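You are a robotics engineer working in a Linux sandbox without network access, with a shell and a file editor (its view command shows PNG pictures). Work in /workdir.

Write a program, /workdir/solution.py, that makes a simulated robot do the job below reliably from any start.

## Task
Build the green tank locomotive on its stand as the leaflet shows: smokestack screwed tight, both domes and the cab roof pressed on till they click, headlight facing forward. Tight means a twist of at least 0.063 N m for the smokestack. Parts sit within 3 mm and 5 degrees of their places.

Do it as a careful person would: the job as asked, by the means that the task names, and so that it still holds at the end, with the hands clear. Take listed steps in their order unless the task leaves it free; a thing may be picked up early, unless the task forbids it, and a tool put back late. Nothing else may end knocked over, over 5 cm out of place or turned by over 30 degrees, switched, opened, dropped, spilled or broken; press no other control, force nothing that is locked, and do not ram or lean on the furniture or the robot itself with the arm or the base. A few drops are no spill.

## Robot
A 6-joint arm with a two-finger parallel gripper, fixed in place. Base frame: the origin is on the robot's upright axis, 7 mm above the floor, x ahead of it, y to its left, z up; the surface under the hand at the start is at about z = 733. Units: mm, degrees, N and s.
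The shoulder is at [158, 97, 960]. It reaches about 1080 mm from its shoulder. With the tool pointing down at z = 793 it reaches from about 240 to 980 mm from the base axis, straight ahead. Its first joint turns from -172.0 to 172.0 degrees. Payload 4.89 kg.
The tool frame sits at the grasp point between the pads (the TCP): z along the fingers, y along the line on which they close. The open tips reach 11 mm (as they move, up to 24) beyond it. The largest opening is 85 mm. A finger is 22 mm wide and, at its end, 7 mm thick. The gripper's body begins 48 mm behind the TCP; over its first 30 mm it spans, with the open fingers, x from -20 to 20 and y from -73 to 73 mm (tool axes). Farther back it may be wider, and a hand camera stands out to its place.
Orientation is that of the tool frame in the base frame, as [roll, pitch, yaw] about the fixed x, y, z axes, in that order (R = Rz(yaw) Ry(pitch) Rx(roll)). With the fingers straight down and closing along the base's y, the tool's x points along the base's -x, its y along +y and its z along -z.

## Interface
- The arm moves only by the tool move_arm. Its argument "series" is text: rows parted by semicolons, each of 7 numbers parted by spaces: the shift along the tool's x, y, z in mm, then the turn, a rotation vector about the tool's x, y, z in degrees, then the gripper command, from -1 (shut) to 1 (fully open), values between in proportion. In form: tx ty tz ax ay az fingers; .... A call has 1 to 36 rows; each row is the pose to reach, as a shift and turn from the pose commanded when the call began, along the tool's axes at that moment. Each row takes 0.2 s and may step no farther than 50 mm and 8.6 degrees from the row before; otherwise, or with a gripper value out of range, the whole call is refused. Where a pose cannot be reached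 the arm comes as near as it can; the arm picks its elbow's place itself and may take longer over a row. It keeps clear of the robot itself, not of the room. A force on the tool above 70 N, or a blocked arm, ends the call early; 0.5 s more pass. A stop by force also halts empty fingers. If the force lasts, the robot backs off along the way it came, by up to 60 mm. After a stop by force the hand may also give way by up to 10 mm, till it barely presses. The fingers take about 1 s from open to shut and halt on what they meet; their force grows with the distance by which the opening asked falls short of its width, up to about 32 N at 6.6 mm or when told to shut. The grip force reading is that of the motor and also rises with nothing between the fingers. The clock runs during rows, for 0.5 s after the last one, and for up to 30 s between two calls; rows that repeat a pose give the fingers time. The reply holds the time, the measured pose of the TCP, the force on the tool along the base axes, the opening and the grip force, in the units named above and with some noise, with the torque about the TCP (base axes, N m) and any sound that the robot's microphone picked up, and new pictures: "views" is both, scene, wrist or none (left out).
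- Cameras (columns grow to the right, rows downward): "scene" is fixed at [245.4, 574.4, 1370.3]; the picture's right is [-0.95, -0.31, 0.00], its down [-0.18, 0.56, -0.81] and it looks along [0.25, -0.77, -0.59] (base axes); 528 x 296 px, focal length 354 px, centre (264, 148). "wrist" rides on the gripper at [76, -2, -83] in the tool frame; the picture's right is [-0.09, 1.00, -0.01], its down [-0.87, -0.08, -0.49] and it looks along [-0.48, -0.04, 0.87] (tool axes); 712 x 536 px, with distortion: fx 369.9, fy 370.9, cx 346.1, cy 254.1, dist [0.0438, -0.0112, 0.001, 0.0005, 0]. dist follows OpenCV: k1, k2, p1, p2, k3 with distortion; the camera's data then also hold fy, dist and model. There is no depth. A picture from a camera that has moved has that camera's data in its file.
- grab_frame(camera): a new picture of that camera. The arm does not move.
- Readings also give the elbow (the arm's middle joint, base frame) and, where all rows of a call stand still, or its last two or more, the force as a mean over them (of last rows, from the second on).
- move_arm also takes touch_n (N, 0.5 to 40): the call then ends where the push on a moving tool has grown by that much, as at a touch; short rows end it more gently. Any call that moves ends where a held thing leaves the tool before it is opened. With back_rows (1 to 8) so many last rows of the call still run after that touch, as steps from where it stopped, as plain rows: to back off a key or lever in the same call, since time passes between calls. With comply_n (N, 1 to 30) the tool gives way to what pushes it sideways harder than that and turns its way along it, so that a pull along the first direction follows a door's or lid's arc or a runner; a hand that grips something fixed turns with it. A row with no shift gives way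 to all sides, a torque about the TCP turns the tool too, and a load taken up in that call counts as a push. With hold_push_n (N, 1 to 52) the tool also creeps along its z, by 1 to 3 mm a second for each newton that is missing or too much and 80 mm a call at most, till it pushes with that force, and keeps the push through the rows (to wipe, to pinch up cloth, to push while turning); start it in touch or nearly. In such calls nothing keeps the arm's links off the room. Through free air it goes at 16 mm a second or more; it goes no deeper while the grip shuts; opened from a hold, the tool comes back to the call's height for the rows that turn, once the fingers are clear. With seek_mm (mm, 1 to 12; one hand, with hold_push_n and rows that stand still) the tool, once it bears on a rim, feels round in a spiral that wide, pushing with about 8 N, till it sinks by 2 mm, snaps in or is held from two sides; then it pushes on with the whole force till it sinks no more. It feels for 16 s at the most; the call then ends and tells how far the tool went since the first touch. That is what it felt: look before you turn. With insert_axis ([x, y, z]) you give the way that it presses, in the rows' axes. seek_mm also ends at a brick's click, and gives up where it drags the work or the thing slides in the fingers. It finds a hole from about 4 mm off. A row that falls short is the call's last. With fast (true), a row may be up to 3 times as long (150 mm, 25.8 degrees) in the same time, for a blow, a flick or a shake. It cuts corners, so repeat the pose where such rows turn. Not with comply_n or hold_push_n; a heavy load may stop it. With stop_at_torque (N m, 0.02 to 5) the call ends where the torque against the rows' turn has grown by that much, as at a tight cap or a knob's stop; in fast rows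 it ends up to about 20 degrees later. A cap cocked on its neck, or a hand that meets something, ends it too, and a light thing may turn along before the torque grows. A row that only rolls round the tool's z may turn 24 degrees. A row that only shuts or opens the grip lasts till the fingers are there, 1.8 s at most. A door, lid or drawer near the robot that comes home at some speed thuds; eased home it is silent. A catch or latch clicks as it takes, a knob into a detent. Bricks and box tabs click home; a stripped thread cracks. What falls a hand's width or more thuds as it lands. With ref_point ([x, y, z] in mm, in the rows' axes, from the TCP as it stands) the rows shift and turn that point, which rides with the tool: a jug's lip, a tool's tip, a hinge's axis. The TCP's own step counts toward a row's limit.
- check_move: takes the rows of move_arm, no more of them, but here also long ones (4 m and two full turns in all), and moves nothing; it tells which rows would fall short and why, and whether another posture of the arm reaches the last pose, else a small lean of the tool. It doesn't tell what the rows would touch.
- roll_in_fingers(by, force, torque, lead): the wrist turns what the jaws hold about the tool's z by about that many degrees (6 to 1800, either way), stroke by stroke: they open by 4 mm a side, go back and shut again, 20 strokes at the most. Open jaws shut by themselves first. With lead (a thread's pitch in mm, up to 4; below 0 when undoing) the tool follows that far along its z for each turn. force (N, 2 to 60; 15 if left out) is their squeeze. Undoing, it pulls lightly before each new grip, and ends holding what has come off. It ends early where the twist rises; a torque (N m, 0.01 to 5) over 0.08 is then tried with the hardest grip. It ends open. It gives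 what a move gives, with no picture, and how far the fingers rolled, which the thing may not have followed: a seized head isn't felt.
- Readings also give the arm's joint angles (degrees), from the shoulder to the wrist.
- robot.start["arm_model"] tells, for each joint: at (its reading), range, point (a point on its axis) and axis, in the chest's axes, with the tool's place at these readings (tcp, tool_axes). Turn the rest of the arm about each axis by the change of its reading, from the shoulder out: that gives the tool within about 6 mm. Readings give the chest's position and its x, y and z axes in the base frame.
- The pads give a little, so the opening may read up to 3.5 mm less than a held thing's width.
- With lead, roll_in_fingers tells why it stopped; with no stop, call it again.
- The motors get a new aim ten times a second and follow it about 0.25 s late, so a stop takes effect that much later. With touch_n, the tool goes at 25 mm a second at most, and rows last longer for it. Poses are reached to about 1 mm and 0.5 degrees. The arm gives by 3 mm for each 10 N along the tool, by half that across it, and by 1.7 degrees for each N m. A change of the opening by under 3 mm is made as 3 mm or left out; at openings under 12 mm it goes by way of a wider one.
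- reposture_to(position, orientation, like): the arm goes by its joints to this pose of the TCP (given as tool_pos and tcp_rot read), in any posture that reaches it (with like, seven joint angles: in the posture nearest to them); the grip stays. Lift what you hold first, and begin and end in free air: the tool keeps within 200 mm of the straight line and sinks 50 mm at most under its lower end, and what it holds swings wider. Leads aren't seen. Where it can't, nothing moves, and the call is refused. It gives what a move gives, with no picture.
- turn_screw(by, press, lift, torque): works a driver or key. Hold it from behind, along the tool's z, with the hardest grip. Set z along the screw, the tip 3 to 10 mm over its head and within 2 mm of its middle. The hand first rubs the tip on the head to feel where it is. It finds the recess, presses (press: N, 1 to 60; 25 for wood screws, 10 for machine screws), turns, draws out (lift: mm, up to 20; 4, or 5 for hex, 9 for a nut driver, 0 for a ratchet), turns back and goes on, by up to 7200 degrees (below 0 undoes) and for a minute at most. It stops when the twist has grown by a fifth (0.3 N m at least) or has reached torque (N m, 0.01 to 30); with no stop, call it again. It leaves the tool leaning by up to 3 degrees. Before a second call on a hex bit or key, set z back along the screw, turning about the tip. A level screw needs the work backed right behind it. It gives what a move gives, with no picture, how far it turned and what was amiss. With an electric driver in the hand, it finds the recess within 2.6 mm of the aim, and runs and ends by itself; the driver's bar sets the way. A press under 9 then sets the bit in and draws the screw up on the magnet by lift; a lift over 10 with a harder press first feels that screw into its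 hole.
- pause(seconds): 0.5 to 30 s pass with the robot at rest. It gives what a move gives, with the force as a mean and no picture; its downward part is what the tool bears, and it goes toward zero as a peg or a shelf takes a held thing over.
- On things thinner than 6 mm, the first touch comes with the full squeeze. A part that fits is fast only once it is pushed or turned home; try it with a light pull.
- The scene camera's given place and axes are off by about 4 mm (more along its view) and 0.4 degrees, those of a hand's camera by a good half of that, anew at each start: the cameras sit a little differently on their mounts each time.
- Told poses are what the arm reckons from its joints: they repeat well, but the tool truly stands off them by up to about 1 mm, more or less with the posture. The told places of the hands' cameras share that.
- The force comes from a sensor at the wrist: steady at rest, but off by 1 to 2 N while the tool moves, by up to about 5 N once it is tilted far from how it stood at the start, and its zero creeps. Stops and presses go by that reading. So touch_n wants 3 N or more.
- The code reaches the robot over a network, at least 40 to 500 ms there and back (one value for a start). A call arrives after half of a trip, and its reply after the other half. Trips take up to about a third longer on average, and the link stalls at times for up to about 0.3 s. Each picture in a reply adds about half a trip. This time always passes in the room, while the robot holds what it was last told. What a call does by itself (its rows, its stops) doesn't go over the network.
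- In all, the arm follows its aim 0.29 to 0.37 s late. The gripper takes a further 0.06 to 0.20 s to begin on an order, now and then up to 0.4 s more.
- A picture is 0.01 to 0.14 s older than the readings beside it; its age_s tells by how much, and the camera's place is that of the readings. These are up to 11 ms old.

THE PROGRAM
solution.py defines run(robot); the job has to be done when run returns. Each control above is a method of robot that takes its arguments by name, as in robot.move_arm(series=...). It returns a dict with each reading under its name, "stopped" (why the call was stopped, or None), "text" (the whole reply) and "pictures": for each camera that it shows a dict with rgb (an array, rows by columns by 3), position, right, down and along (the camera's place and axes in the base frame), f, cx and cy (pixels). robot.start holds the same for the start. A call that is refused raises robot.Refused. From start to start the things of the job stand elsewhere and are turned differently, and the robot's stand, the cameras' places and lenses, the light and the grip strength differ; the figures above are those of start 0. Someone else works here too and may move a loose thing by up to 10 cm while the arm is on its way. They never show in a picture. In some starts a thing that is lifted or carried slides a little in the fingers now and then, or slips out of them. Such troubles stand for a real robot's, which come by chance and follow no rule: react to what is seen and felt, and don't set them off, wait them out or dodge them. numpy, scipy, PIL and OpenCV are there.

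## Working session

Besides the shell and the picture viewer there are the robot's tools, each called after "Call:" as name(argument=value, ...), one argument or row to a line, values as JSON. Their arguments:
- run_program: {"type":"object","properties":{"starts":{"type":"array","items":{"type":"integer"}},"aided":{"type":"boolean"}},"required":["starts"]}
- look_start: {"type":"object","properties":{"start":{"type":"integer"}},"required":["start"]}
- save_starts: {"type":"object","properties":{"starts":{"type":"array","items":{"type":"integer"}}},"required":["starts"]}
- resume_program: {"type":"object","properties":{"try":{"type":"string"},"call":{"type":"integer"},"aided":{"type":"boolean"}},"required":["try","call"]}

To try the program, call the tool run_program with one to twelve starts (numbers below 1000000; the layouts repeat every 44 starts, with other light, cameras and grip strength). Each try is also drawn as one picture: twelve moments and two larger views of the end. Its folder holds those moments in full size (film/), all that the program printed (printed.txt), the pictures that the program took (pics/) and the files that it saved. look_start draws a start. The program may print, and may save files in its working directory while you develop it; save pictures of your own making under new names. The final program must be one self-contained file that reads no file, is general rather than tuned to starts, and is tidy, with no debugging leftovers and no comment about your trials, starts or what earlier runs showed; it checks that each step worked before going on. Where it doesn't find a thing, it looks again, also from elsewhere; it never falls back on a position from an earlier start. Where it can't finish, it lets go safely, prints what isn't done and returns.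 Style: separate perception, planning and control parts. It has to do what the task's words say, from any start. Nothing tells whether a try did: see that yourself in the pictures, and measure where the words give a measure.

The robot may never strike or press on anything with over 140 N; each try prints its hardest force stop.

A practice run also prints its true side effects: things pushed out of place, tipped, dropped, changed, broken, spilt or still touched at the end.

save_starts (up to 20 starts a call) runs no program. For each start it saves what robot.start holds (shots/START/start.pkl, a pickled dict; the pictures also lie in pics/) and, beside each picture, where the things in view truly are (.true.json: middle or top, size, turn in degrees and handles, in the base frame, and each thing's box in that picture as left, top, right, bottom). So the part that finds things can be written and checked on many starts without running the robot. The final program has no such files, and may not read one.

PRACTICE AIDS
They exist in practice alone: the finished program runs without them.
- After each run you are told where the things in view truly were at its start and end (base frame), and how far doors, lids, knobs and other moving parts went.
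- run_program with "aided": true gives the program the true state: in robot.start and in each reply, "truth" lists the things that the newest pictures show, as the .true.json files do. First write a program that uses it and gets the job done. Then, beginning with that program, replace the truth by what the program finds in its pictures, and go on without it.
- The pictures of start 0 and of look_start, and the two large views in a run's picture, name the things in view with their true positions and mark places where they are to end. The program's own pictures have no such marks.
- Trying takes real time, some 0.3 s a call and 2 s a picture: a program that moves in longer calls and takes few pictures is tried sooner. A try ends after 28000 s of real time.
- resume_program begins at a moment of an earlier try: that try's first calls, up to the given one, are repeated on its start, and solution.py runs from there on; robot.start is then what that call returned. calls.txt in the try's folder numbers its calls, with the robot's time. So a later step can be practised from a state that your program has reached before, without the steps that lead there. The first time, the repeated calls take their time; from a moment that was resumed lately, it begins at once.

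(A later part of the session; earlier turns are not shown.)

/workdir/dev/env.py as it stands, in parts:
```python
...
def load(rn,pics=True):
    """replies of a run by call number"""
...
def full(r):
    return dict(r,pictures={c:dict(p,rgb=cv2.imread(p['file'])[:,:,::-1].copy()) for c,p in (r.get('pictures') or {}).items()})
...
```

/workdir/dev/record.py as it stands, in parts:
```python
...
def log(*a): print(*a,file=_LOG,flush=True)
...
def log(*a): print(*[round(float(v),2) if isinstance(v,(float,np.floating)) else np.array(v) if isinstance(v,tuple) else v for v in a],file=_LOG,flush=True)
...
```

View /workdir/runs/012_start16/sheet2.jpg

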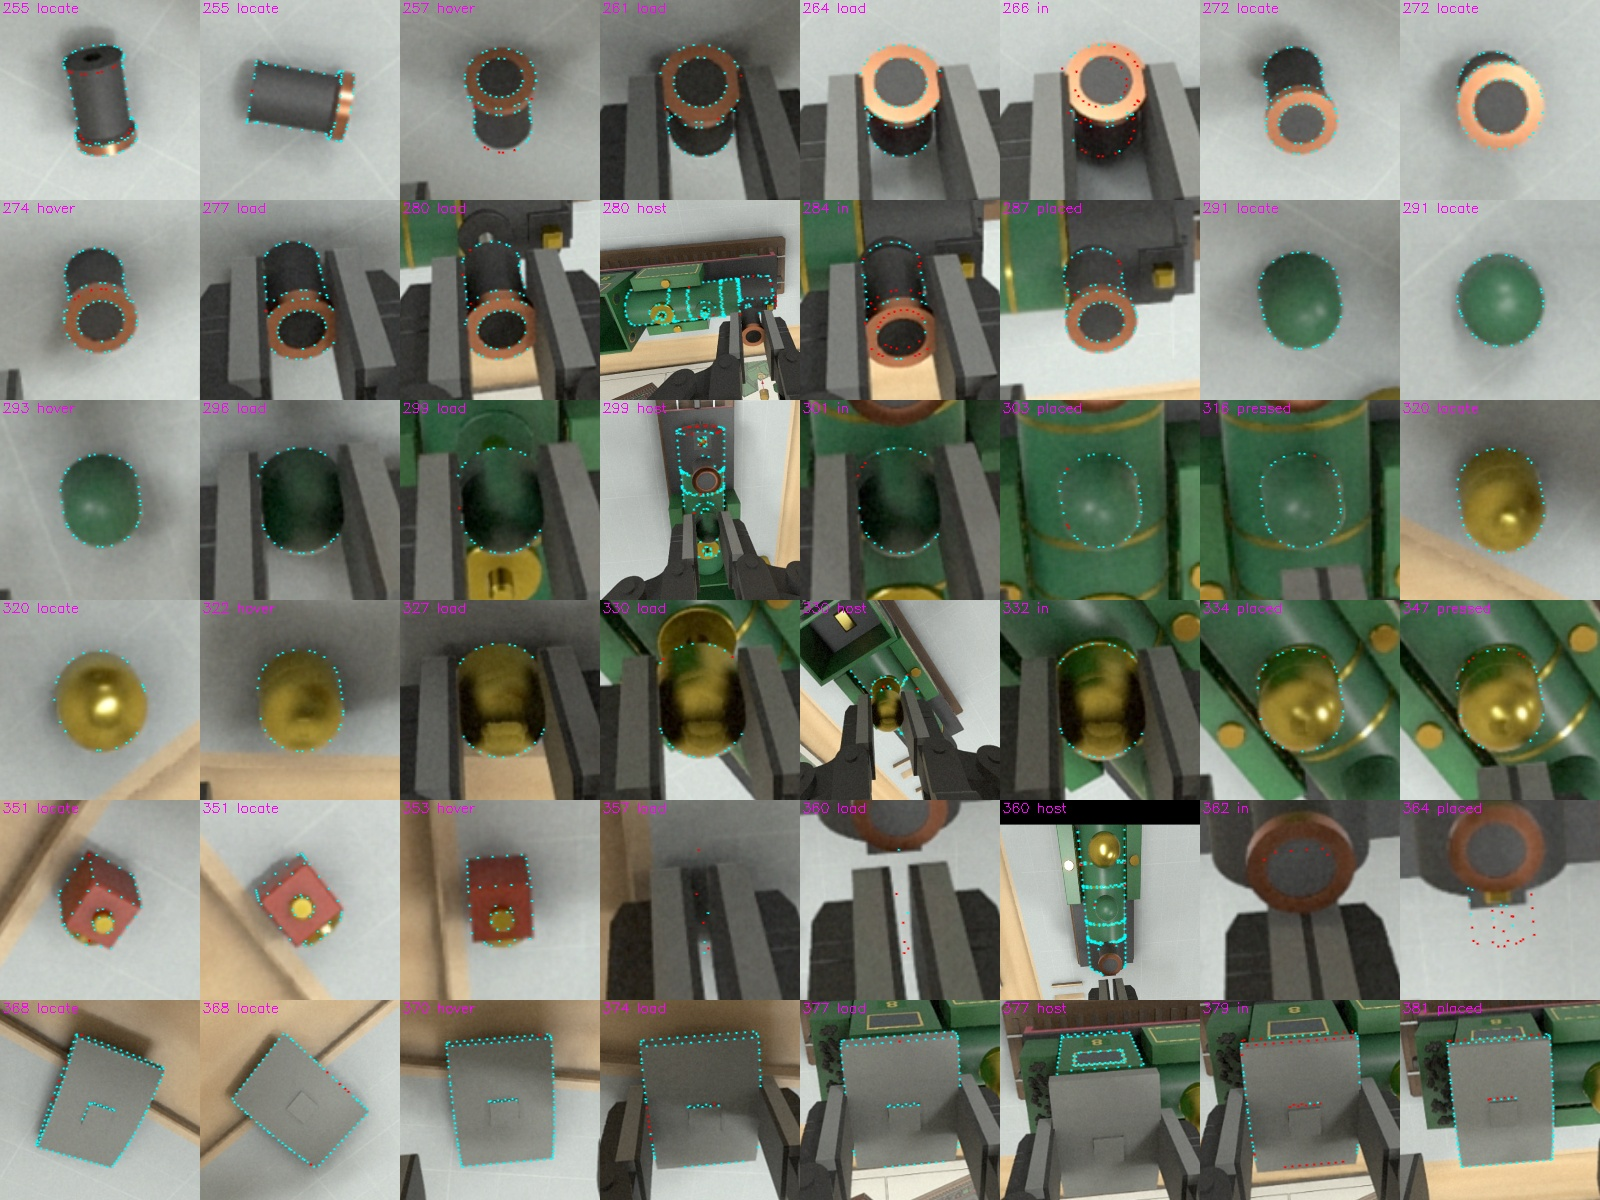

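```bash
cd /workdir/dev && cat > t8.py <<'EOF'
from env import *
import collections
for rn in ('012_start16','012_start2'):
    R=load(rn); base=set(l.split(':')[0] for l in R[2]['text'].splitlines()); c=collections.Counter()
    for n,r in R.items():
        if r['call'] in('check_move','start'): continue
        for l in r['text'].splitlines():
            k=l.split(':')[0]
            if k not in base and not k.startswith('stopped in row') and k not in('mean force',) and 'png' not in l: print(n,l[:200],[q for q in r if q not in R[2]])
        if r['stopped']: c[r['stopped'].split(':',1)[-1]]+=1
    print(c)
EOF
python t8.py; ls ../runs/012_start16; sed -n '283,288p' ../runs/012_start16/calls.txt | cut -c1-200
```

```text
285 fingers rolled: 900.0 ['mean force', 'fingers rolled', 'strokes']
285 strokes: 7 ['mean force', 'fingers rolled', 'strokes']
301 heard: snap ['heard', 'stopped in row 14']
332 heard: snap ['heard', 'stopped in row 14']
392 heard: snap ['heard']
Counter({" the force on the tool changed by as much as was asked; the commanded pose now lies on the row's line, as far along as the tool got": 21})
265 fingers rolled: 900.0 ['mean force', 'fingers rolled', 'strokes']
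265 strokes: 7 ['mean force', 'fingers rolled', 'strokes']
289 heard: snap ['heard']
319 heard: snap ['heard']
Counter({" the force on the tool changed by as much as was asked; the commanded pose now lies on the row's line, as far along as the tool got": 17})
calls.txt
film
film.png
log.txt
pics
printed.txt
rec.pkl
sheet0.jpg
sheet1.jpg
sheet2.jpg
sheet3.jpg
solution.py
state_112.pkl
state_130.pkl
state_148.pkl
state_152.pkl
state_170.pkl
state_188.pkl
state_205.pkl
state_223.pkl
state_231.pkl
state_28.pkl
state_287.pkl
state_316.pkl
state_347.pkl
state_364.pkl
state_44.pkl
state_62.pkl
state_78.pkl
state_96.pkl
283 689.8 s move_arm
284 693.2 s move_arm
285 758.7 s roll_in_fingers
286 760.5 s move_arm
287 763.3 s move_arm
288 763.7 s check_move
```

```bash
cd /workdir && cat > solution.py <<'EOF'
def run(robot):
    def show(r): print({k:v for k,v in r.items() if k not in('text','pictures','joint angles','elbow','chest position','chest axes','truth','ft_force')},[(o['centre'],o['yaw']) for o in r.get('truth',[]) if 'stack' in o['name']])
    for k in range(5):
        r=robot.roll_in_fingers(by=360,force=20,torque=0.075,lead=0.7); show(r)
        if r['fingers rolled']<355: break
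    r=robot.roll_in_fingers(by=90,force=20,torque=0.075,lead=0.7); show(r)
    show(robot.move_arm(series='0 0 0 0 0 0 -0.4',views='wrist'))
EOF
```

```text
(no output)
```

Call:
resume_program(
  try="012_start16",
  call=285,
  aided=true,
)

```text
start 16: the program ran to its end; ended at 789 s after 3 calls; force stops 0; side effects: the hand isn't clear of tank loco boiler; picture: runs/013_start16/film.png
truly, at the start (base frame, mm): red driving wheelset middle [712.0, -17.0, 752.0], turned -59.0 degrees; red driving wheelset middle [824.0, -272.0, 743.0], turned -39.0 degrees; red driving wheelset middle [469.0, -73.0, 752.0], turned 62.0 degrees; can motor middle [544.0, 1.0, 755.0], turned 27.0 degrees; cylinder block middle [630.0, 35.0, 748.0], turned -157.0 degrees; running board middle [475.0, -189.0, 749.0], turned -131.0 degrees; side tank middle [796.0, -98.0, 751.0], turned 18.0 degrees; side tank middle [629.0, -134.0, 751.0], turned 154.0 degrees; green boiler middle [354.0, -184.0, 760.0], turned 43.0 degrees; green cab middle [298.0, -275.0, 760.0], turned -126.0 degrees; coal bunker middle [272.0, -606.0, 749.0], turned -87.0 degrees; red headlight middle [224.0, -534.0, 745.0], turned 139.0 degrees; cab roof middle [186.0, -360.0, 746.0], turned -121.0 degrees; smokestack middle [381.0, -558.0, 746.0], turned -140.0 degrees; green sand dome middle [440.0, -440.0, 746.0], turned -15.0 degrees; brass steam dome middle [477.0, -424.0, 747.0], turned 14.0 degrees
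truly, at the end (base frame, mm): running board middle [495.0, -289.0, 783.0], turned -132.0 degrees; side tank middle [511.0, -305.0, 800.0], turned 49.0 degrees; side tank middle [477.0, -275.0, 800.0], turned -134.0 degrees; green boiler middle [512.0, -271.0, 809.0], turned -131.0 degrees; green cab middle [460.0, -329.0, 809.0], turned -132.0 degrees; coal bunker middle [440.0, -350.0, 800.0], turned -133.0 degrees; cab roof middle [186.0, -360.0, 746.0], turned -121.0 degrees; smokestack middle [536.0, -244.0, 834.0], turned -156.0 degrees; locomotive frame stand middle [495.0, -289.0, 766.0], turned -132.0 degrees; tank locomotive kit board middle [461.0, -257.0, 737.0], turned -132.0 degrees; tank locomotive leaflet middle [637.0, -503.0, 863.0], turned -131.0 degrees
{'stopped': 'the twist at the wrist rose to the torque asked for', 'time_s': 774.5, 'tool_pos': [535.4, -245.2, 860.6], 'tcp_rot': [178.9, -1.0, 50.6], 'mean force': [-0.03, -0.09, -0.03], 'ft_torque': [0.06, 0.0, -0.02], 'width': 22.6, 'finger_force': 0.1, 'fingers rolled': 84.0, 'strokes': 3} [([536.0, -244.0, 834.0], -157.0)]
{'stopped': 'the twist at the wrist rose to the torque asked for', 'time_s': 787.3, 'tool_pos': [535.3, -244.9, 860.7], 'tcp_rot': [179.5, -1.4, 41.4], 'mean force': [0.04, 0.05, 0.3], 'ft_torque': [0.01, 0.02, -0.02], 'width': 22.6, 'finger_force': 0.0, 'fingers rolled': 6.0, 'strokes': 2} [([536.0, -244.0, 834.0], -156.0)]
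{'stopped': None, 'time_s': 789.0, 'tool_pos': [535.3, -244.9, 860.7], 'tcp_rot': [179.5, -1.4, 41.4], 'mean force': [0.17, -0.08, 0.3], 'ft_torque': [-0.02, -0.02, 0.0], 'width': 25.2, 'finger_force': 0.0, "joints allow a turn about the tool's z of": [80.0, -270.0]} [([536.0, -244.0, 834.0], -156.0)]
```

```bash
cd /workdir && cat > solution.py <<'EOF'
def run(robot):
    def show(t,r): print(t,{k:v for k,v in r.items() if k in('stopped','heard','fingers rolled','strokes','tool_pos')},[(o['centre'],o['yaw']) for o in r.get('truth',[]) if 'stack' in o['name'] or 'boiler' in o['name'] or 'stand' in o['name']])
    for t in (0.075,0.08,0.09,0.1,0.12,0.15,0.18,0.22,0.27,0.33):
        r=robot.roll_in_fingers(by=180,force=20,torque=t,lead=1.0); show(t,r)
        if r.get('heard') or not r['stopped']: break
EOF
```

```text
(no output)
```

Call:
resume_program(
  try="012_start16",
  call=285,
  aided=true,
)

```text
start 16: the program ran to its end; ended at 898 s after 10 calls; force stops 0; side effects: the hand isn't clear of tank loco boiler; picture: runs/014_start16/film.png
truly, at the start (base frame, mm): red driving wheelset middle [712.0, -17.0, 752.0], turned -59.0 degrees; red driving wheelset middle [824.0, -272.0, 743.0], turned -39.0 degrees; red driving wheelset middle [469.0, -73.0, 752.0], turned 62.0 degrees; can motor middle [544.0, 1.0, 755.0], turned 27.0 degrees; cylinder block middle [630.0, 35.0, 748.0], turned -157.0 degrees; running board middle [475.0, -189.0, 749.0], turned -131.0 degrees; side tank middle [796.0, -98.0, 751.0], turned 18.0 degrees; side tank middle [629.0, -134.0, 751.0], turned 154.0 degrees; green boiler middle [354.0, -184.0, 760.0], turned 43.0 degrees; green cab middle [298.0, -275.0, 760.0], turned -126.0 degrees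; coal bunker middle [272.0, -606.0, 749.0], turned -87.0 degrees; red headlight middle [224.0, -534.0, 745.0], turned 139.0 degrees; cab roof middle [186.0, -360.0, 746.0], turned -121.0 degrees; smokestack middle [381.0, -558.0, 746.0], turned -140.0 degrees; green sand dome middle [440.0, -440.0, 746.0], turned -15.0 degrees; brass steam dome middle [477.0, -424.0, 747.0], turned 14.0 degrees
truly, at the end (base frame, mm): running board middle [495.0, -289.0, 783.0], turned -132.0 degrees; side tank middle [511.0, -305.0, 800.0], turned 49.0 degrees; side tank middle [477.0, -276.0, 800.0], turned -134.0 degrees; green boiler middle [512.0, -272.0, 809.0], turned -131.0 degrees; green cab middle [460.0, -329.0, 809.0], turned -132.0 degrees; coal bunker middle [440.0, -350.0, 800.0], turned -133.0 degrees; cab roof middle [186.0, -360.0, 746.0], turned -121.0 degrees; smokestack middle [536.0, -244.0, 834.0], turned -157.0 degrees; green sand dome middle [440.0, -440.0, 746.0], turned -15.0 degrees; brass steam dome middle [477.0, -425.0, 747.0], turned 14.0 degrees; locomotive frame stand middle [495.0, -289.0, 766.0], turned -132.0 degrees; tank locomotive kit board middle [461.0, -257.0, 737.0], turned -132.0 degrees; tank locomotive leaflet middle [637.0, -503.0, 863.0], turned -131.0 degrees
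0.075 {'stopped': 'the twist at the wrist rose to the torque asked for', 'tool_pos': [535.4, -245.2, 860.6], 'fingers rolled': 84.0, 'strokes': 3} [([512.0, -271.0, 809.0], -131.0), ([536.0, -244.0, 834.0], -157.0), ([495.0, -289.0, 766.0], -132.0)]
0.08 {'stopped': 'the twist at the wrist rose to the torque asked for', 'tool_pos': [535.3, -244.9, 860.7], 'fingers rolled': 6.0, 'strokes': 2} [([512.0, -271.0, 809.0], -131.0), ([536.0, -244.0, 834.0], -156.0), ([495.0, -289.0, 766.0], -132.0)]
0.09 {'stopped': 'the twist at the wrist rose to the torque asked for', 'tool_pos': [535.3, -244.7, 860.9], 'fingers rolled': 1.0, 'strokes': 2} [([512.0, -271.0, 809.0], -131.0), ([536.0, -244.0, 834.0], -157.0), ([495.0, -289.0, 766.0], -132.0)]
0.1 {'stopped': 'the twist at the wrist rose to the torque asked for', 'tool_pos': [535.1, -244.3, 861.1], 'fingers rolled': 1.0, 'strokes': 2} [([512.0, -271.0, 809.0], -131.0), ([536.0, -244.0, 834.0], -157.0), ([495.0, -289.0, 766.0], -132.0)]
0.12 {'stopped': 'the twist at the wrist rose to the torque asked for', 'tool_pos': [534.9, -244.4, 861.2], 'fingers rolled': 6.0, 'strokes': 2} [([512.0, -271.0, 809.0], -131.0), ([536.0, -244.0, 834.0], -156.0), ([495.0, -289.0, 766.0], -132.0)]
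0.15 {'stopped': 'the twist at the wrist rose to the torque asked for', 'tool_pos': [534.8, -244.4, 861.4], 'fingers rolled': 5.0, 'strokes': 2} [([512.0, -271.0, 809.0], -132.0), ([536.0, -244.0, 834.0], -159.0), ([496.0, -289.0, 766.0], -132.0)]
0.18 {'stopped': 'the twist at the wrist rose to the torque asked for', 'tool_pos': [535.5, -244.3, 861.7], 'fingers rolled': 6.0, 'strokes': 2} [([512.0, -272.0, 809.0], -131.0), ([536.0, -245.0, 834.0], -157.0), ([495.0, -289.0, 766.0], -132.0)]
0.22 {'stopped': 'the twist at the wrist rose to the torque asked for', 'tool_pos': [535.6, -244.1, 862.0], 'fingers rolled': 6.0, 'strokes': 2} [([512.0, -272.0, 809.0], -131.0), ([536.0, -245.0, 834.0], -156.0), ([495.0, -289.0, 766.0], -132.0)]
0.27 {'stopped': 'the twist at the wrist rose to the torque asked for', 'tool_pos': [535.6, -243.9, 862.6], 'fingers rolled': 6.0, 'strokes': 2} [([512.0, -272.0, 809.0], -131.0), ([535.0, -245.0, 834.0], -157.0), ([495.0, -289.0, 766.0], -132.0)]
0.33 {'stopped': 'the twist at the wrist rose to the torque asked for', 'tool_pos': [536.4, -245.1, 862.7], 'fingers rolled': 8.0, 'strokes': 2} [([512.0, -272.0, 809.0], -131.0), ([536.0, -244.0, 834.0], -157.0), ([495.0, -289.0, 766.0], -132.0)]
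```

```bash
cd /workdir && cat > solution.py <<'EOF'
import numpy as np
def run(robot):
    def tq(g,n=6): return np.mean([robot.move_arm(series=f'0 0 0 0 0 0 {g}',views='none')['ft_torque'][2] for _ in range(n)])
    def yaw(g): return [o['yaw'] for o in robot.move_arm(series=f'0 0 0 0 0 0 {g}',views='wrist')['truth'] if 'stack' in o['name']]
    r=robot.move_arm(series='0 0 0 0 0 0 -0.45',views='none'); print([v for k,v in r.items() if 'allow' in k]); z=tq(-0.45,10)
    robot.move_arm(series='0 0 0 0 0 0 -0.85;0 0 0 0 0 0 -0.85',views='none'); a=0
    for d in (20,20,10,6,6,4,4,3,3,3,3,3,3,4,4,6,6,10):
        r=robot.move_arm(series=f'0 0 0 0 0 {d/2} -0.85;0 0 0 0 0 {d} -0.85',views='none'); a+=d
        print(a,round(tq(-0.85)-z,3),yaw(-0.85),r.get('heard'),r['tcp_rot'][2])
EOF
```

```text
(no output)
```

Call:
resume_program(
  try="012_start16",
  call=285,
  aided=true,
)

```text
start 16: the program ran to its end; ended at 932 s after 156 calls; force stops 0; side effects: tank loco stack is still touched; picture: runs/015_start16/film.png
truly, at the start (base frame, mm): red driving wheelset middle [712.0, -17.0, 752.0], turned -59.0 degrees; red driving wheelset middle [824.0, -272.0, 743.0], turned -39.0 degrees; red driving wheelset middle [469.0, -73.0, 752.0], turned 62.0 degrees; can motor middle [544.0, 1.0, 755.0], turned 27.0 degrees; cylinder block middle [630.0, 35.0, 748.0], turned -157.0 degrees; running board middle [475.0, -189.0, 749.0], turned -131.0 degrees; side tank middle [796.0, -98.0, 751.0], turned 18.0 degrees; side tank middle [629.0, -134.0, 751.0], turned 154.0 degrees; green boiler middle [354.0, -184.0, 760.0], turned 43.0 degrees; green cab middle [298.0, -275.0, 760.0], turned -126.0 degrees; coal bunker middle [272.0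, -606.0, 749.0], turned -87.0 degrees; red headlight middle [224.0, -534.0, 745.0], turned 139.0 degrees; cab roof middle [186.0, -360.0, 746.0], turned -121.0 degrees; smokestack middle [381.0, -558.0, 746.0], turned -140.0 degrees; green sand dome middle [440.0, -440.0, 746.0], turned -15.0 degrees; brass steam dome middle [477.0, -424.0, 747.0], turned 14.0 degrees
truly, at the end (base frame, mm): running board middle [495.0, -289.0, 783.0], turned -133.0 degrees; side tank middle [510.0, -305.0, 800.0], turned 47.0 degrees; side tank middle [477.0, -275.0, 800.0], turned -134.0 degrees; green boiler middle [511.0, -271.0, 809.0], turned -134.0 degrees; green cab middle [459.0, -328.0, 809.0], turned -133.0 degrees; coal bunker middle [440.0, -349.0, 800.0], turned -134.0 degrees; cab roof middle [186.0, -360.0, 746.0], turned -121.0 degrees; smokestack middle [536.0, -245.0, 834.0], turned -161.0 degrees; green sand dome middle [440.0, -440.0, 746.0], turned -15.0 degrees; brass steam dome middle [476.0, -424.0, 747.0], turned 14.0 degrees; locomotive frame stand middle [495.0, -289.0, 766.0], turned -132.0 degrees; tank locomotive kit board middle [461.0, -257.0, 737.0], turned -132.0 degrees; tank locomotive leaflet middle [637.0, -503.0, 863.0], turned -131.0 degrees
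[[170.0, -170.0]]
20 0.005 [-104.0] None 117.4
40 0.014 [-124.0] None 97.8
50 -0.003 [-134.0] None 87.5
56 0.034 [-140.0] None 81.9
62 0.052 [-147.0] None 75.6
66 0.069 [-150.0] None 71.8
70 0.064 [-154.0] None 67.7
73 0.057 [-157.0] None 64.7
76 0.072 [-160.0] None 61.9
79 0.254 [-161.0] None 59.1
82 0.259 [-161.0] None 56.1
85 0.214 [-161.0] None 53.0
88 0.2 [-161.0] None 50.2
92 0.16 [-161.0] None 45.8
96 0.12 [-161.0] None 42.1
102 0.145 [-161.0] None 35.8
108 0.252 [-161.0] None 30.2
118 0.182 [-161.0] None 20.2
```

```bash
cd /workdir/dev && cat > t8.py <<'EOF'
from env import *
import re
for rn in ('012_start16','012_start2'):
    out=[]
    for l in open(f'/workdir/runs/{rn}/log.txt'):
        if l[0]!=' ' and 'call' in l: name=l.split(' call')[0]
        g=lambda:np.array(re.findall(r'\[(.*?)\]',l)[0].split(),float)
        if 'host' in l: h=g()
        if 'settled' in l: a=g()
        if 'lowered' in l: b=g(); print(f'{name:16}',h[:2],a[:3],b[:3])
A=cv2.imread('/workdir/runs/012_start16/sheet1.jpg'); B=cv2.imread('/workdir/runs/012_start2/sheet1.jpg')
R=load('012_start16'); ims=[cv2.resize(full(R[n])['pictures']['wrist']['rgb'][:,:,::-1],(400,300),interpolation=cv2.INTER_AREA) for n in (225,227,229,233)]
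cv2.imwrite('/workdir/tmp/a.jpg',np.vstack([np.hstack(ims),A[-200:],B[-200:]]))
EOF
python t8.py
```

```text
rear wheelset    [ 0.09 -0.56] [-0.01  0.27 26.61] [ 0.09 -0.53  1.01]
middle wheelset  [-0.12 -0.34] [ 0.07  0.35 25.26] [0.47 0.45 0.06]
front wheelset   [ 0.19 -0.01] [ 0.15  0.09 25.93] [ 0.45 -0.21  0.63]
cylinder block   [-0.06 -0.59] [-0.09  0.18 29.02] [ 0.01 -0.92  0.02]
motor            [ 0.01 -0.37] [-0.04 -0.08 18.78] [-0.14 -0.98 -0.82]
running board    [ 0.43 -0.2 ] [ 0.44 -0.36 29.89] [ 0.44 -0.36  8.89]
left side tank   [ 0.55 -0.1 ] [ 0.3  -0.07 13.  ] [ 0.4  -0.37 -0.7 ]
right side tank  [ 0.32 -0.18] [-0.51 -0.15 13.32] [-0.21 -0.25 -0.48]
boiler           [-0.26 -0.08] [ 0.21 -0.14 35.89] [-0.19  0.16  0.59]
cab              [ 0.28 -0.24] [-0.1   0.14 44.  ] [ 0.3  -0.56  0.1 ]
coal bunker      [ 0.09 -0.26] [ 0.25  0.17 53.55] [0.75 0.57 5.35]
smokestack       [ 0.09 -0.26] [ 0.47  0.32 12.16] [ 0.77 -0.08  0.06]
smokestack       [ 0.09 -0.26] [-0.13  0.16 12.66] [-0.13 -0.74  0.86]
smokestack       [ 0.46 -0.18] [-0.27  0.4  16.38] [0.03 0.   2.38]
sand dome        [-0.39 -0.83] [-0.3   0.15 14.14] [-0.2  -0.15 -0.16]
steam dome       [-0.5   0.47] [-0.09 -0.11 14.42] [ 0.11 -0.01  0.12]
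headlight        [-0.39 -0.44] [-0.12 -0.13 14.08] [0.28 0.17 2.88]
cab roof         [ 0.8  -0.71] [-0.21  0.07 12.7 ] [ 0.09 -0.33  1.9 ]
rear wheelset    [-0.14 -0.16] [ 0.29 -0.19 25.71] [ 0.49 -0.09  0.31]
middle wheelset  [-0.02  0.11] [ 0.19  0.07 26.5 ] [ 0.49 -0.23  0.9 ]
front wheelset   [-0.1   0.27] [-0.05  0.2  25.74] [-0.05  0.4  -0.26]
cylinder block   [-0.07  0.37] [-0.25 -0.35 29.67] [ 0.25 -0.05  0.37]
motor            [-0.25  0.25] [-0.44  0.61 19.24] [-0.44 -0.29 -0.66]
running board    [-0.55  0.05] [-0.15 -0.05 30.19] [-0.05 -0.05  0.39]
left side tank   [-0.25  0.02] [ 0.13 -0.01 13.37] [ 0.03 -0.31 -0.53]
right side tank  [-0.02 -0.05] [ 0.38  0.03 13.64] [ 0.58 -0.17 -0.46]
boiler           [-0.28  0.19] [ 0.05  0.56 35.85] [ 0.25 -0.44 13.95]
cab              [-0.18  0.03] [ 0.04  0.07 44.21] [ 0.04  0.17 -0.19]
coal bunker      [-0.09 -0.18] [-0.11  0.02 52.36] [ 0.39 -0.78 -0.14]
smokestack       [-0.09 -0.18] [-0.07 -0.21 12.84] [ 0.23 -0.21 -1.26]
smokestack       [-0.53  0.33] [-0.46  0.19 15.99] [0.14 0.29 2.09]
sand dome        [-0.44  0.61] [ 0.14  0.13 14.16] [0.24 0.03 0.46]
steam dome       [-0.22 -0.15] [ 0.27 -0.24 13.92] [ 0.27 -0.64  0.92]
headlight        [-0.38 -0.13] [ 0.16 -0.2  14.32] [ 0.26 -0.    0.02]
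cab roof         [ 0.11 -0.14] [ 0.03  0.23 12.55] [0.13 0.13 1.15]
```

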